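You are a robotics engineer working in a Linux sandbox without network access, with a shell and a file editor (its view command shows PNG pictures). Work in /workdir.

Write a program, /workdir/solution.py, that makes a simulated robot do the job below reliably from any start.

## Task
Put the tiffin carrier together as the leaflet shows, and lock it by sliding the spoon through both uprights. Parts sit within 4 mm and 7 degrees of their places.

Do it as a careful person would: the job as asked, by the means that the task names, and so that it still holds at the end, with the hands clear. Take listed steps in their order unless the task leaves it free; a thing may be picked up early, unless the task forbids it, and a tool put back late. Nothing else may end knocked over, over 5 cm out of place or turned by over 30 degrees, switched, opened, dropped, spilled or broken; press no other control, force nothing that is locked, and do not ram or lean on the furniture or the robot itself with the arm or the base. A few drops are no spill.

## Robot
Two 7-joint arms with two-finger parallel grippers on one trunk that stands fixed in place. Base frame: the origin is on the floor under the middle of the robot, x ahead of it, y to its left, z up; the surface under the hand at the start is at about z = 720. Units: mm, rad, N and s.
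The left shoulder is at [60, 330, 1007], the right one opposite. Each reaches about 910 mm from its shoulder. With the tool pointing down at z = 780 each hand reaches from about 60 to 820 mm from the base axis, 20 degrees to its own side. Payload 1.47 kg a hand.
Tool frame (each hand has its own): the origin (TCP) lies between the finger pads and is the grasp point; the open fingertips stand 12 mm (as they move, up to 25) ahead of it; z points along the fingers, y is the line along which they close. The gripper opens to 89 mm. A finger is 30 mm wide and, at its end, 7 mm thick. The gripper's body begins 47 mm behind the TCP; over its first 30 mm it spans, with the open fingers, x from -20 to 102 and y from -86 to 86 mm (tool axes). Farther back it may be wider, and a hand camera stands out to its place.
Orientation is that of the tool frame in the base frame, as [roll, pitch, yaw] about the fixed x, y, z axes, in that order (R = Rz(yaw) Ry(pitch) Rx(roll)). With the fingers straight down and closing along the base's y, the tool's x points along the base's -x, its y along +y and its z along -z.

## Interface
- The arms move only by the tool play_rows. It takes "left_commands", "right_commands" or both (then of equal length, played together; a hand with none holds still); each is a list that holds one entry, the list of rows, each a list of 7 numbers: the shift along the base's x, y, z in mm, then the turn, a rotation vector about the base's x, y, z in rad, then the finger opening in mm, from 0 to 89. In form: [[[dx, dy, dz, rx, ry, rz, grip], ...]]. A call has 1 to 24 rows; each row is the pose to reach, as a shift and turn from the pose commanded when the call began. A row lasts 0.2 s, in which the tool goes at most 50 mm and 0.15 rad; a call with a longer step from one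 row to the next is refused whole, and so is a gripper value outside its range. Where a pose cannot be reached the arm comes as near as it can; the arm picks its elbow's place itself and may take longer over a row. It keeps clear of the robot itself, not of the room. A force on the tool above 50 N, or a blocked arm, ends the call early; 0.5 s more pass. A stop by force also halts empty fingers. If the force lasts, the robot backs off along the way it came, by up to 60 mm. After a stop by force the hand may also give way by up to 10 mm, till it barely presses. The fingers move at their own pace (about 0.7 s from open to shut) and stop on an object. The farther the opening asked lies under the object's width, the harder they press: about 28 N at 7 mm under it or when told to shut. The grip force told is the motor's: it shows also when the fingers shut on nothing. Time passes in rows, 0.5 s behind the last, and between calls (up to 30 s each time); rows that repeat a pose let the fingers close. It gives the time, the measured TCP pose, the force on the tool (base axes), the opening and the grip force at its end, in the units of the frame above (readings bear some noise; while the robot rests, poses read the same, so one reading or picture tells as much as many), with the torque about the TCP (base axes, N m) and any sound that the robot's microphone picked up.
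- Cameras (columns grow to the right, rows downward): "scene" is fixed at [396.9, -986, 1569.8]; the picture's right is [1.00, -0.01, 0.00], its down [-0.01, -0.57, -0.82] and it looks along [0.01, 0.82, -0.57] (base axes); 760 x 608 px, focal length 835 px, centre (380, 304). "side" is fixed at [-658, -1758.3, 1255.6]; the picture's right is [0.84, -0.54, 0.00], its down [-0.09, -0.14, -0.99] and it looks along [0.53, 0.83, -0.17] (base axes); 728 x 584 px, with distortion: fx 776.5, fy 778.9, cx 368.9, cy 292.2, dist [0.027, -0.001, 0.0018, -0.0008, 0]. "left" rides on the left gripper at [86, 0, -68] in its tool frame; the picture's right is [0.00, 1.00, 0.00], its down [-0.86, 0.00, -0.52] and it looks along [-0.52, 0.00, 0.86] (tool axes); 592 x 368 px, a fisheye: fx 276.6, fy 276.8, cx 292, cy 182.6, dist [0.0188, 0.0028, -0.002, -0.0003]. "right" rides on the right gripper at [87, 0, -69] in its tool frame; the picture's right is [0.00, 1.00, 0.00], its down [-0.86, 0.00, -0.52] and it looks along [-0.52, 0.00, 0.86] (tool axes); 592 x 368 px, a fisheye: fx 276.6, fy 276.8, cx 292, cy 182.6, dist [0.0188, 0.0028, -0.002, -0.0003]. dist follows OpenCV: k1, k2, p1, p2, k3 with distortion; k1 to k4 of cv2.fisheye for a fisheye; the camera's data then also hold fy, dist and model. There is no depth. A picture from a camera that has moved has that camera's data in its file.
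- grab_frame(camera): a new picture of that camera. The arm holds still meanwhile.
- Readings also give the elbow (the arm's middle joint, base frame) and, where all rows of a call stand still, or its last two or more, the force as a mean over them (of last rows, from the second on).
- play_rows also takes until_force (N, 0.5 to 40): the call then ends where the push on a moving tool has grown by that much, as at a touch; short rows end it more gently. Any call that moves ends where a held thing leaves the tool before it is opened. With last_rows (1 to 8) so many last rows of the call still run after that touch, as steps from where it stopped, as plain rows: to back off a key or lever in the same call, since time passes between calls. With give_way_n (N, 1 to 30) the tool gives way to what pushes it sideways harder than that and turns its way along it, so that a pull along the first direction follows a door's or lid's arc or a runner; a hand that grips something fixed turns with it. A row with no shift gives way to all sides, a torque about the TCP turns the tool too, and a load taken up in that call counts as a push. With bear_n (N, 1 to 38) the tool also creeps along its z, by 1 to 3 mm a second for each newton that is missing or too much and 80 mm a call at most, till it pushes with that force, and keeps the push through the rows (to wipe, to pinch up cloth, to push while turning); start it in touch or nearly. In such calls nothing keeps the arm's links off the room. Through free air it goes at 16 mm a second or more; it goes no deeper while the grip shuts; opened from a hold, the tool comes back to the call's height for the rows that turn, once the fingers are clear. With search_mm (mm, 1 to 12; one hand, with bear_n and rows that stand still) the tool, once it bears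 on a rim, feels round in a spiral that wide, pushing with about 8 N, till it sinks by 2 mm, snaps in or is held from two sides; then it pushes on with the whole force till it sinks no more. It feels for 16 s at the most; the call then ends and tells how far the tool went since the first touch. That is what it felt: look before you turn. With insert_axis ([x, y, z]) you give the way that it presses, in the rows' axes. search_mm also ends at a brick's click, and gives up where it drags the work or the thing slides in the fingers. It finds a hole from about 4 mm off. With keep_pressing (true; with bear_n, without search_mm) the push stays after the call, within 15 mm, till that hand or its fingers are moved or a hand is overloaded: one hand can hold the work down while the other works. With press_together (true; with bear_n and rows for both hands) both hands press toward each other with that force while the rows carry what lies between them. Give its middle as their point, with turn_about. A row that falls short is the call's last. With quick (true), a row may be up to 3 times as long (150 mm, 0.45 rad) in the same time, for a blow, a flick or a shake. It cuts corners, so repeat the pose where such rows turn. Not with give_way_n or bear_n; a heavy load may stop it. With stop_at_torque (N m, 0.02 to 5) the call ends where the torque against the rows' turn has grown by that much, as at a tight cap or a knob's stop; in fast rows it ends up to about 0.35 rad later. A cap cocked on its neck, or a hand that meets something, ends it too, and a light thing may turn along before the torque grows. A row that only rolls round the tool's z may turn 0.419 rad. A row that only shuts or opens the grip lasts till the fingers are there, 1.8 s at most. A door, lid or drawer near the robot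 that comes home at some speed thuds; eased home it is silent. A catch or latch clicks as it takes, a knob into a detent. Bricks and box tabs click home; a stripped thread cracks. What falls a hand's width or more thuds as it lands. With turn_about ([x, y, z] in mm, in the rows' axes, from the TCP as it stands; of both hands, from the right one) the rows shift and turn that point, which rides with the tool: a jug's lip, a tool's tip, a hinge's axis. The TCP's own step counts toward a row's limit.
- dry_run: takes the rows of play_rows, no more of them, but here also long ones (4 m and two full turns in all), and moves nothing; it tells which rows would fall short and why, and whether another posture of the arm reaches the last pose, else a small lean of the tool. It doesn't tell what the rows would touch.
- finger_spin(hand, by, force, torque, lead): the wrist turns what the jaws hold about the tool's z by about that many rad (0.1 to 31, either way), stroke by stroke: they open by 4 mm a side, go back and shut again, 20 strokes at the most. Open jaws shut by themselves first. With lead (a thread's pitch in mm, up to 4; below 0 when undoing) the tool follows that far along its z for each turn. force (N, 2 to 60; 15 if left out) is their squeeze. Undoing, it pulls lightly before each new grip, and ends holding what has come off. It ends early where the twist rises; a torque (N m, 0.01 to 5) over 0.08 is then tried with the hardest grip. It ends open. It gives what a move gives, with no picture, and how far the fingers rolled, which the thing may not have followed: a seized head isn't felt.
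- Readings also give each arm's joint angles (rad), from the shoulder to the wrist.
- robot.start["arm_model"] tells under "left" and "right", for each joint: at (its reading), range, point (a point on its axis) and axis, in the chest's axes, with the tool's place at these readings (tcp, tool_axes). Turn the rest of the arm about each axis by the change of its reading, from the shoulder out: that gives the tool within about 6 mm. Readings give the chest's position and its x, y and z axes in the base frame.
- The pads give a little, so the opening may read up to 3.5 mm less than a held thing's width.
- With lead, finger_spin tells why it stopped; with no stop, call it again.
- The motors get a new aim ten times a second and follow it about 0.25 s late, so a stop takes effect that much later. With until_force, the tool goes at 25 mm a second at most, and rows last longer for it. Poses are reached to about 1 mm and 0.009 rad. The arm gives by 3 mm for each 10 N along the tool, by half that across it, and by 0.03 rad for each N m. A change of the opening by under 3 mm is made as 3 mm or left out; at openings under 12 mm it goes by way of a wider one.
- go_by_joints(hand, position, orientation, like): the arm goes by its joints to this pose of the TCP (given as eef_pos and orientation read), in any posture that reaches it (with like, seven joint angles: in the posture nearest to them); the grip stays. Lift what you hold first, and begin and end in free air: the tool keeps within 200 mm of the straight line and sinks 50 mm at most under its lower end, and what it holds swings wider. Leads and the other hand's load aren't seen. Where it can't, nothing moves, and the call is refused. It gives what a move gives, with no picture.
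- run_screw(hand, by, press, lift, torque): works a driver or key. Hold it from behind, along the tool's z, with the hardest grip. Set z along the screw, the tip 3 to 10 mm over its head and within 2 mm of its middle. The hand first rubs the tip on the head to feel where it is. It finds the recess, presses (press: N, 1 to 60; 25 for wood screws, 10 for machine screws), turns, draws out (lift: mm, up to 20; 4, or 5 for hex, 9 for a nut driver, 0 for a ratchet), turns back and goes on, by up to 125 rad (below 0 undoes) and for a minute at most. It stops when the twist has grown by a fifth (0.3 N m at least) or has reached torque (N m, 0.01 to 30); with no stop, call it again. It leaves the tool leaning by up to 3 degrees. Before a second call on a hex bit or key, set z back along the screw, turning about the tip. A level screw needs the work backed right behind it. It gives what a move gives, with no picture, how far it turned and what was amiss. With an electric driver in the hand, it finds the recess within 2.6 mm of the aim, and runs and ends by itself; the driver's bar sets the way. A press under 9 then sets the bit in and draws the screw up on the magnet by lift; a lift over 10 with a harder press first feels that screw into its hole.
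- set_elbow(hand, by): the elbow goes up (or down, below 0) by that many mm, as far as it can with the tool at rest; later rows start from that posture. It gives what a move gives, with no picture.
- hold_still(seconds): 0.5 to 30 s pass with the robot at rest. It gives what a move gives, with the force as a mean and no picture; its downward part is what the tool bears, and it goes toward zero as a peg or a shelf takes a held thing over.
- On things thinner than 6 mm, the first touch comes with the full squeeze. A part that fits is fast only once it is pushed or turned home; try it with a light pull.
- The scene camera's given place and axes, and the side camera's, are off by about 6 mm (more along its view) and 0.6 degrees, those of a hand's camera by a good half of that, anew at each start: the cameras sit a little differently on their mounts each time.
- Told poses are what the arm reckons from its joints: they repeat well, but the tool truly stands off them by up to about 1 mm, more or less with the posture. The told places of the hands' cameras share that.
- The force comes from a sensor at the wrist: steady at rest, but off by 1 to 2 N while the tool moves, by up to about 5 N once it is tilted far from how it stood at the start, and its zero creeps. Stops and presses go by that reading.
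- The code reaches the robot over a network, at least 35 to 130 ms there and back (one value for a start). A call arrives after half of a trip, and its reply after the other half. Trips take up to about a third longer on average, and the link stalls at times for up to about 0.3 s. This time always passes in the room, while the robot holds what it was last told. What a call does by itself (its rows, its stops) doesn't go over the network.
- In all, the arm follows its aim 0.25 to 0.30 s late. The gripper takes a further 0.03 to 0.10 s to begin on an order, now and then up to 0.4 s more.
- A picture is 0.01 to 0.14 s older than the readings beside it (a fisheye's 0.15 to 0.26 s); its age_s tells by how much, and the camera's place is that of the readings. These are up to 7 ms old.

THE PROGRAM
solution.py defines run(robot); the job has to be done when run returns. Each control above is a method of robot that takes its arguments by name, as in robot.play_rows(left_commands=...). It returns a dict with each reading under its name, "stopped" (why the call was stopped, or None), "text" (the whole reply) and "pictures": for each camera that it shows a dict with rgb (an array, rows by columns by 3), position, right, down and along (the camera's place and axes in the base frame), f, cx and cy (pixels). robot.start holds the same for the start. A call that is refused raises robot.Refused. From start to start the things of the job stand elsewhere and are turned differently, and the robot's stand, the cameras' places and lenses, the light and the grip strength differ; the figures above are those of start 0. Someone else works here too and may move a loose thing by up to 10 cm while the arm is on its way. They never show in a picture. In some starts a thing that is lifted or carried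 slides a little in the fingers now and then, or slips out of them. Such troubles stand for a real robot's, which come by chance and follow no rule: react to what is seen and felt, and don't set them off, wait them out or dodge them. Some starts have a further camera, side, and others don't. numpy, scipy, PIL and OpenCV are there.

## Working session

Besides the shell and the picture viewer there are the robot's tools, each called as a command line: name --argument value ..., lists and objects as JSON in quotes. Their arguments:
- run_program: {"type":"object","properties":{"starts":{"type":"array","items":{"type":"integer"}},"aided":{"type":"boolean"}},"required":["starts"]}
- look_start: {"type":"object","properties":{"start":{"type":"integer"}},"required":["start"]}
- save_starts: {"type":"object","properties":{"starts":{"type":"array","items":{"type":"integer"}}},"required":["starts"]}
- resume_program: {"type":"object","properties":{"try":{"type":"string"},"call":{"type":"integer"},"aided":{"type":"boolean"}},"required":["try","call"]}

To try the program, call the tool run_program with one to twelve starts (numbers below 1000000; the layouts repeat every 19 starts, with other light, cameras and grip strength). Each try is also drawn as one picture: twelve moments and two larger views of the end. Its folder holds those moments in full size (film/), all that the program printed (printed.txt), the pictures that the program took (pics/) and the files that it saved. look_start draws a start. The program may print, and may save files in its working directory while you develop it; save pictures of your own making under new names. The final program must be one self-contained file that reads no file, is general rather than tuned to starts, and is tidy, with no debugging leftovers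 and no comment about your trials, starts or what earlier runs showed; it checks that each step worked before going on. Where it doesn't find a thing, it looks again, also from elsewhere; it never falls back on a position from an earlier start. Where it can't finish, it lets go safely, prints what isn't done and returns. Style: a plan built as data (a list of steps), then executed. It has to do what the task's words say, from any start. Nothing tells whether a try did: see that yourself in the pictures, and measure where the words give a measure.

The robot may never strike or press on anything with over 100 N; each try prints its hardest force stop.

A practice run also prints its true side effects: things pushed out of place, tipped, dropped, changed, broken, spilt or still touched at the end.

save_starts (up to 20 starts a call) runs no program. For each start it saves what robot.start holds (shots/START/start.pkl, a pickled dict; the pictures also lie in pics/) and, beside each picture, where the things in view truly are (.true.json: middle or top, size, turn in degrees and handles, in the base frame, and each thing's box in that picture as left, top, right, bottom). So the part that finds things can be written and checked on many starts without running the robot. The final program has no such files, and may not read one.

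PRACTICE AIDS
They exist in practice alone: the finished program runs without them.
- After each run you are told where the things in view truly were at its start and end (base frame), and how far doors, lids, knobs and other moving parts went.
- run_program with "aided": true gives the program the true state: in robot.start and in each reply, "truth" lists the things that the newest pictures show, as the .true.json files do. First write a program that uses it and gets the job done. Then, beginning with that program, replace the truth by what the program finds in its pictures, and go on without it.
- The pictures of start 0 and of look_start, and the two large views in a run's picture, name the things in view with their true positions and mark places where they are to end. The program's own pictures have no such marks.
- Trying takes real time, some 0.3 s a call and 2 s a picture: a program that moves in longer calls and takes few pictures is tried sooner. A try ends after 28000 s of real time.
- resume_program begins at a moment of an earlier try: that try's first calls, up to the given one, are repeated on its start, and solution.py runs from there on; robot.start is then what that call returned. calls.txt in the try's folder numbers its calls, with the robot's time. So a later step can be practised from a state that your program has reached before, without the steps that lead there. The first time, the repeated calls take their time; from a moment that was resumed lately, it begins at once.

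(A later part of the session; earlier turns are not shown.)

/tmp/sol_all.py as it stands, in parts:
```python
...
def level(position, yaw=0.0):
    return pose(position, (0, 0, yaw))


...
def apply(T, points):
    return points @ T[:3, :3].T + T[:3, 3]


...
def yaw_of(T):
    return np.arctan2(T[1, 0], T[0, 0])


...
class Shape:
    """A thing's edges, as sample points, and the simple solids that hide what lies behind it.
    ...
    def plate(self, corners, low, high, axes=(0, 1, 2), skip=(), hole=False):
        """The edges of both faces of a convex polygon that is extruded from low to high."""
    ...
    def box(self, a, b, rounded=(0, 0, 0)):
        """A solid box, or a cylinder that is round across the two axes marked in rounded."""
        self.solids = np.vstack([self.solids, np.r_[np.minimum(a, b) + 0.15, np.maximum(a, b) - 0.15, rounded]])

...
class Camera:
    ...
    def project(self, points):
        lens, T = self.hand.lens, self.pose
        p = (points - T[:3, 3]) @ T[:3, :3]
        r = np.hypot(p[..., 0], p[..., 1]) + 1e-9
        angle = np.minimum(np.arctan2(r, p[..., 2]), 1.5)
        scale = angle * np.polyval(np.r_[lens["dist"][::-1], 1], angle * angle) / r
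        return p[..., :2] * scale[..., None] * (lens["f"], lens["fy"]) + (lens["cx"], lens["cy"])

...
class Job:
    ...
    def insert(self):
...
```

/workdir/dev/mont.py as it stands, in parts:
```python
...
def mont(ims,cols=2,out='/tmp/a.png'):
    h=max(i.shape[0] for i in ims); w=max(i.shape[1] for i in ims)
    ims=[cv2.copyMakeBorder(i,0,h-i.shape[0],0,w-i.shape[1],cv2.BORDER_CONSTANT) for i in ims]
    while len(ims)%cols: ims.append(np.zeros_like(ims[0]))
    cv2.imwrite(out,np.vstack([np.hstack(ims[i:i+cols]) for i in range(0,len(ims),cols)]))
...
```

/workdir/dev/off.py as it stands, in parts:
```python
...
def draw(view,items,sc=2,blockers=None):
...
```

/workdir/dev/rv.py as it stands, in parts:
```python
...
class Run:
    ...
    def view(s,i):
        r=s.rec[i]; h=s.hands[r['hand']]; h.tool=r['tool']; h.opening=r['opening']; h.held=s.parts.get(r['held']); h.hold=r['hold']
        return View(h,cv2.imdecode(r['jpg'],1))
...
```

View /tmp/a.png

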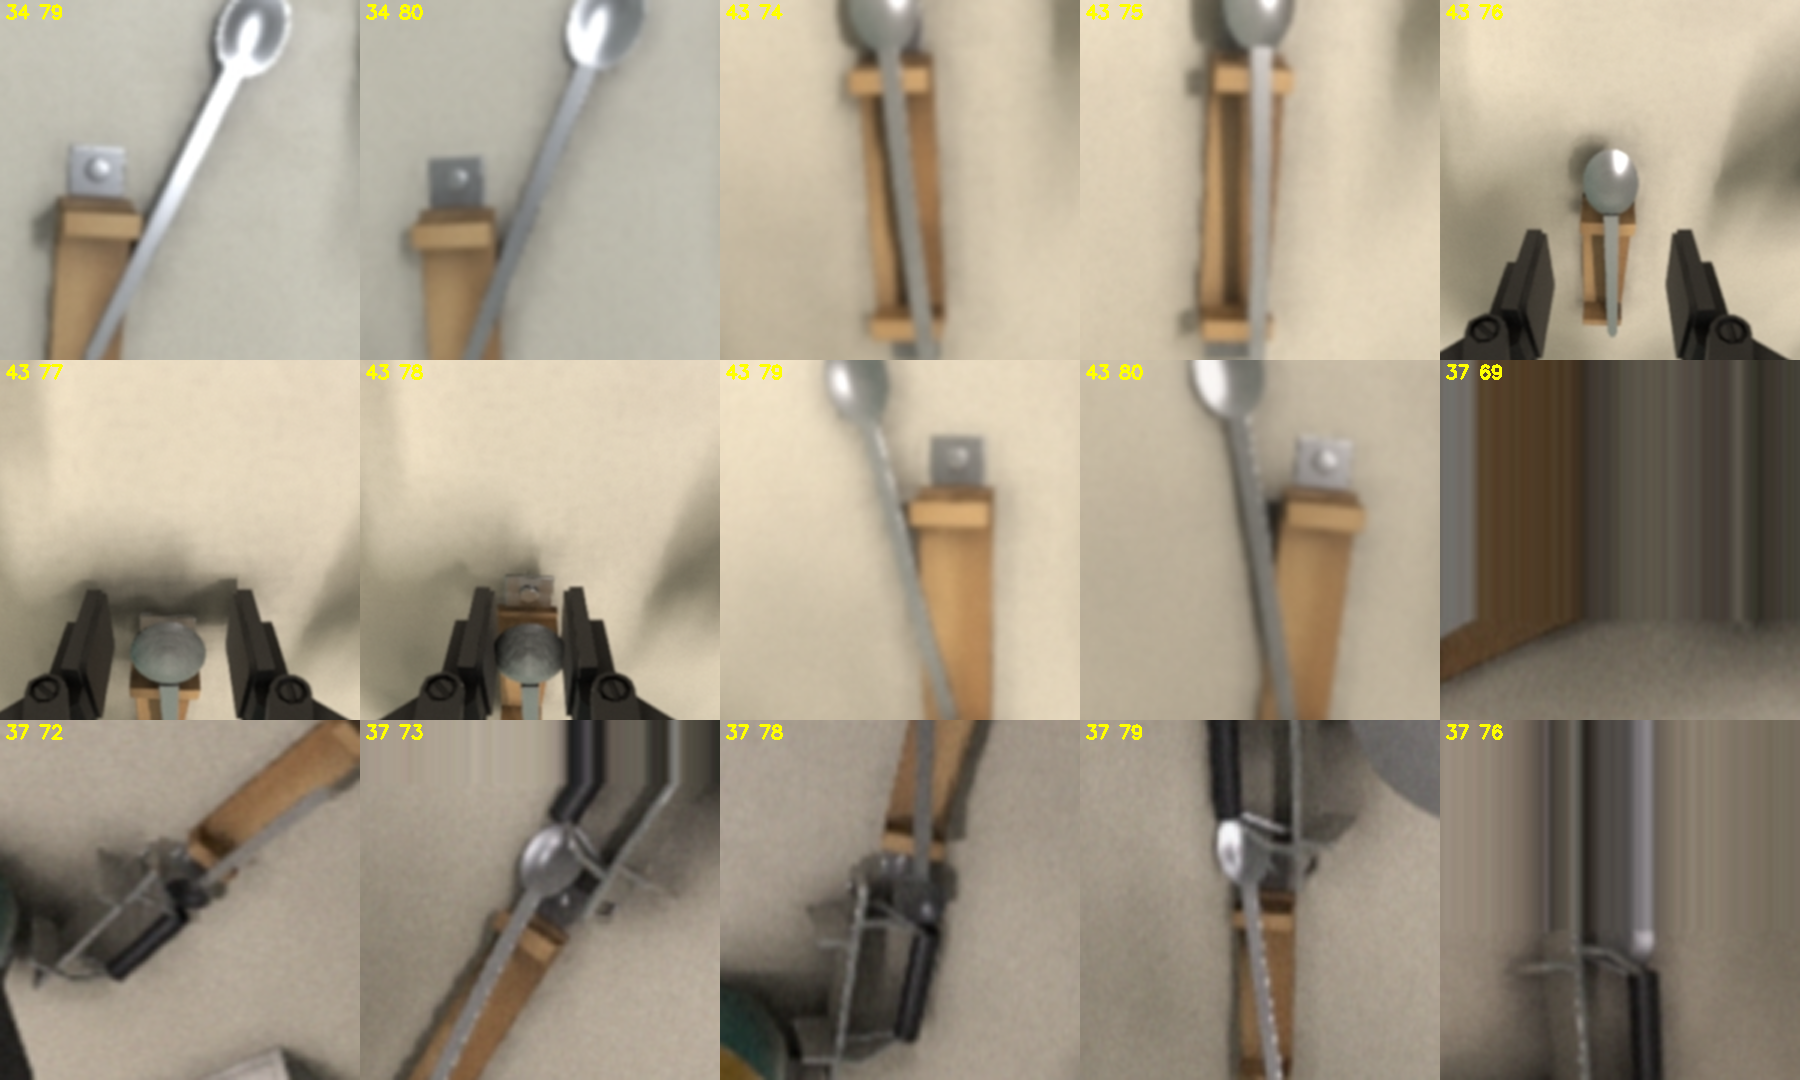

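```bash
cd /workdir
grep -B9 -A3 "carrier has moved" runs/012_start34/log.txt | cut -c1-200; grep -B4 "not between" runs/012_start34/log.txt runs/012_start43/log.txt | cut -c20-200; grep -A12 "let go" runs/012_start41/log.txt | grep -v align | tail -22 | cut -c1-190
python - <<'EOF'
import sys; sys.path.insert(0,'dev')
from rv import *
s=Shape()
def bx(a,b):
    s.plate([(a[0],a[1]),(b[0],a[1]),(b[0],b[1]),(a[0],b[1])],a[2],b[2]); s.box(a,b)
bx((-80,-15,0),(48,15,6)); bx((-80,-15,6),(-70,15,24.6)); bx((38,-15,6),(48,15,24.6))
ims=[]
for n,i in (('012_start47',70),('012_start47',69),('012_start43',79),('012_start43',76),('012_start47',71),('012_start47',72)):
    R=Run(n); T=level((*R.rec[10]['loose']['spoon'][:2,3],720),yaw_of(R.rec[10]['loose']['spoon'])); v=R.view(i)
    u,w=v.project(apply(T,np.array([[-15,0,10.]])))[0]; im=draw(v,[(s,T)],4); ims.append(cv2.getRectSubPix(im,(600,600),(float(4*u),float(4*w))))
mont(ims,3)
EOF
```

```text
40 113s hold [12] deep tin kept 0.66[0.72 0.59]187 slid 0.67[0.76 0.59]188  [0.3 -49.7 52.2] [-0.4 -0.4 0.1] w 4.8 err [-0.9 -0.2 -0.3] yaw 0.4 tilt 0.2/1
40 113s check [12] 0.37[0.46 0.30]133 [-0.4 -0.5]
40 113s align 0.52[0.49 0.52]595 [303.6 20.4] 56.3 err [-0.4 0.4 -0.0] yaw 1.3 tilt 0.0/0
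41 115s hold_still  [] [345.8 -7.7 928.0] F [-0.20 -0.20 -1.00] w 4.8
43 119s hold_still  [] [345.4 -8.6 910.6] F [-0.20 -0.20 -1.00] w 4.8
44 119s hold [13] deep tin kept 0.65[0.72 0.57]183 slid 0.66[0.76 0.57]183  [0.3 -49.7 52.2] [-0.4 -0.4 0.1] w 4.8 err [-0.3 -1.0 -0.5] yaw 0.4 tilt 0.2/1
44 119s check [13] 0.39[0.44 0.34]139 [-1.1 -1.0]
48 127s hold [14] deep tin kept 0.60[0.71 0.51]145 slid 0.59[0.73 0.48]145  [0.3 -49.7 52.2] [-0.4 -0.4 0.1] w 4.8 err [-0.0 -0.5 -0.4] yaw 0.3 tilt 0.1/1
48 127s check_carrier raised ['0.13[0.07 0.41]96']
48 127s PRINT Setback: the carrier has moved.
54 141s hold [15] deep tin kept 0.72[0.71 0.71]189 slid 0.73[0.72 0.72]190  [0.3 -49.7 52.2] [-0.4 -0.4 0.1] w 4.8 err [-0.6 -1.0 -0.5] yaw 0.2 tilt 0.2/1
56 144s hold [16] deep tin kept 0.71[0.70 0.69]189 slid 0.71[0.70 0.69]189  [0.3 -49.7 52.2] [-0.4 -0.4 0.1] w 4.8 err [-0.0 -0.4 -0.3] yaw 0.3 tilt 0.1/0
56 144s spot carrier [16] True 0.59[0.51 0.67]247 0.59[0.52 0.67]247 [303.5 20.1 720.0] 57.5 err [-0.5 0.1 -0.0] yaw 1.5 tilt 0.0/0
g.txt-178 390s spot lid [50] True 0.71[0.66 0.75]123 0.71[0.67 0.74]123 [356.3 -194.0 720.0] 0.9 err [-0.7 1.0 -0.0] yaw -0.0 tilt 0.0/0
g.txt-179 392s    TRUE lid at [376.0 -123.0 733.0 8.0 0.0] [720.0, 746.0] tool [356 -194 805] w 45.9
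g.txt-180 394s    TRUE lid at [381.0 -107.0 733.0 9.0 0.0] [720.0, 746.0] tool [356 -195 754] w 45.9
g.txt-181 394s spot lid [51] False 0.03[0.02 0.02]111 [356.3 -194.0 720.0] 0.9 err [-24.7 -87.0 -0.0] yaw -0.0 tilt 0.0/0
g.txt:181 394s PRINT Setback: the lid is not between the fingers.

g.txt-78 208s spot medium tin [23] True 0.72[0.75 0.67]218 0.62[0.74 0.51]219 [374.7 -263.1 720.0] 124.7 err [0.7 -0.1 0.0] yaw -0.3 tilt 0.0/0
g.txt-79 211s    TRUE medium tin at [425.0 -318.0 746.0 124.0 0.0] [720.0, 772.0] tool [416 -234 812] w 36.1
g.txt-80 214s    TRUE medium tin at [427.0 -321.0 746.0 124.0 0.0] [720.0, 772.0] tool [417 -234 762] w 36.1
g.txt-81 214s spot medium tin [24] False 0.04[0.05 0.02]196 [374.7 -263.1 720.0] 124.7 err [-52.3 57.9 0.0] yaw 0.7 tilt 0.0/0
g.txt:81 214s PRINT Setback: the medium tin is not between the fingers.
220 450s    TRUE spoon at [530.0 351.0 744.0 -90.0 0.0] [741.0, 747.0] tool [530 274 1000] w 47.3
223 459s spot spoon [64] True 0.84[0.86 0.81]135 0.84[0.86 0.80]135 [530.2 350.8 745.6] -90.0 err [0.2 -0.2 0.0] yaw -0.0 tilt 0.0/0
226 464s spot spoon [65] True 0.86[0.89 0.82]86 [530.0 351.9 745.6] -89.9 err [-0.0 0.9 0.0] yaw 0.1 tilt 0.0/0
229 468s    TRUE spoon in tool [-75.4 -0.9 18.9 0.0 0.0] [766.0, 772.0] tool [530 275 777] w 26.4
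--
273 552s let go [-17.4 0.3 177.5] TRULY [20.6 -1.1 177.6] yaw -1 tilt 1
274 554s    TRUE spoon at [356.0 214.0 894.0 -26.0 0.0] [891.0, 897.0] tool [424 180 905] w 46.1
282 569s spot carrier [82, 83] True 0.56[0.57 0.52]1358 [338.4 223.5 720.1] 153.8 err [0.4 -0.5 0.1] yaw -0.2 tilt 0.0/0
282 569s spot spoon [82, 83] True 0.65[0.51 0.85]319 [356.5 212.8 897.0] -26.2 err [0.4 -1.2 1.4] yaw -0.2 tilt 1.7/0
282 569s home spoon False [3.26 1.64 0.03] TRULY [20.6 -1.1 175.6] yaw 0 tilt 0
284 574s === grasp spoon right [77.3 0.0 6.0] [-0.15 -0.00 -0.99] twin 0
287 581s spot spoon [84] True 0.54[0.40 0.77]78 0.53[0.40 0.76]78 [357.3 212.9 895.5] -26.1 err [1.4 -1.2 -0.1] yaw -0.1 tilt 2.6/0
290 589s spot spoon [85] True 0.47[0.33 0.75]70 [356.7 213.2 895.0] -26.3 err [0.7 -0.8 -0.6] yaw -0.3 tilt 1.1/0
293 591s hold [86] spoon kept 0.56[0.45 0.70]48 slid 0.56[0.45 0.70]48 NEW [-75.1 0.4 17.5] [0.7 -8.4 0.4] w 26.4 err [0.6 -1.0 -0.3] yaw 0.1 tilt 0.6/0
294 593s    TRUE spoon in tool [-75.9 -0.5 18.8 0.4 0.0] [891.0, 897.0] tool [423 181 902] w 26.4
294 593s let go [-17.6 0.5 175.2] TRULY [17.0 -0.6 175.6] yaw 0 tilt 0
295 594s    TRUE spoon at [353.0 216.0 894.0 -26.0 0.0] [891.0, 897.0] tool [423 181 902] w 46.1
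301 602s spot carrier [87, 88] True 0.52[0.59 0.44]1257 [339.1 223.4 720.1] 154.2 err [1.1 -0.6 0.1] yaw 0.2 tilt 0.0/0
301 602s spot spoon [87, 88] True 0.65[0.62 0.65]308 [353.8 214.6 896.4] -26.0 err [0.8 -1.5 0.8] yaw 0.0 tilt 0.5/0
301 602s home spoon True [-0.71 0.77 0.02] TRULY [17.0 -0.6 175.6] yaw 0 tilt 0
301 602s PRINT The spoon is in place.
302 609s cpu 144
```

View /tmp/a.png

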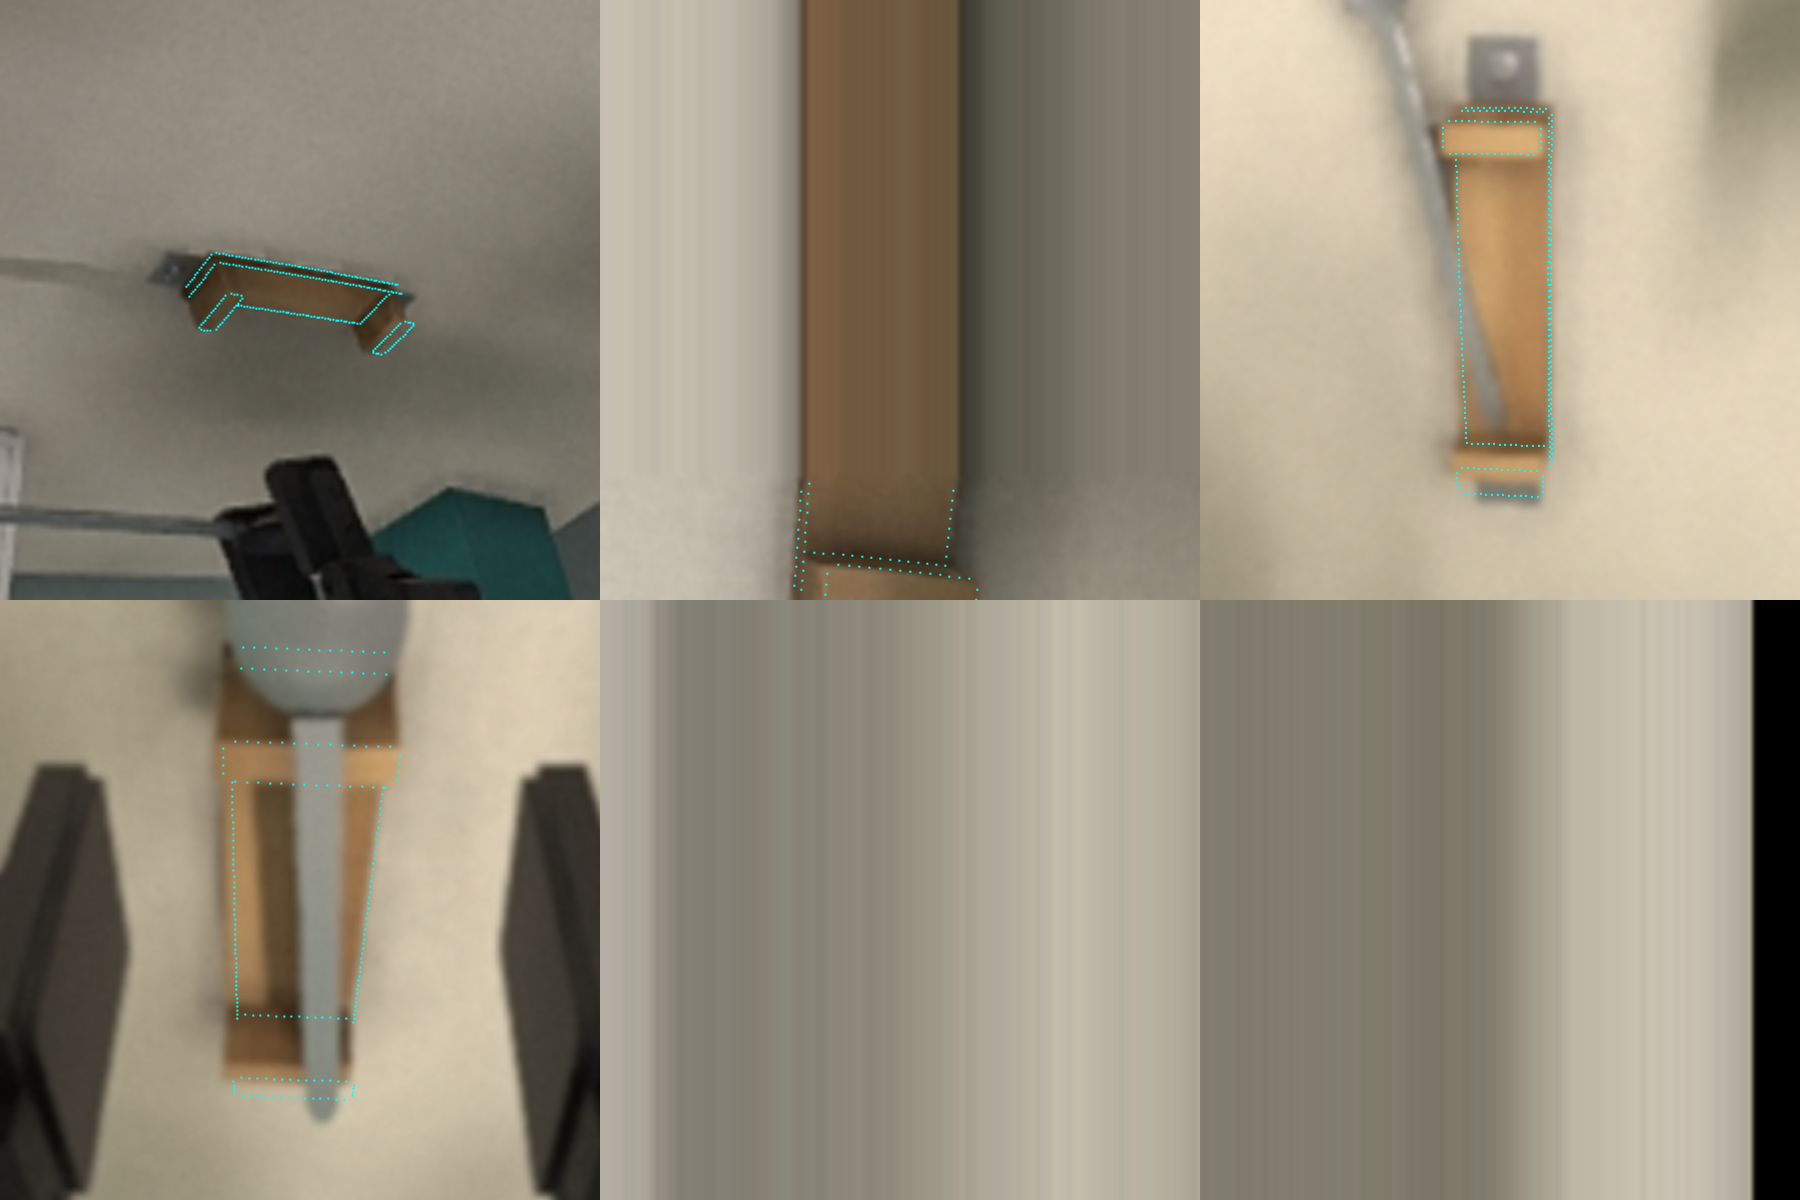

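```bash
cd /workdir; wc -l src/*.py; ls dev; ls
```

```text
  360 src/a_geometry.py
  246 src/b_vision.py
  101 src/c_parts.py
  156 src/d_hand.py
  476 src/e_job.py
 1339 total
ba.pkl
ba.py
base.py
build.sh
cam.py
crop.py
ed.py
hook.py
mont.py
off.py
phys.py
resume.py
rv.py
t_cal.py
t_handle.py
t_handle2.py
t_hold.py
t_peaks.py
t_plan.py
t_search.py
t_two.py
t_watch.py
vis.py
dev
pics
runs
shots
solution.py
src
start0
```

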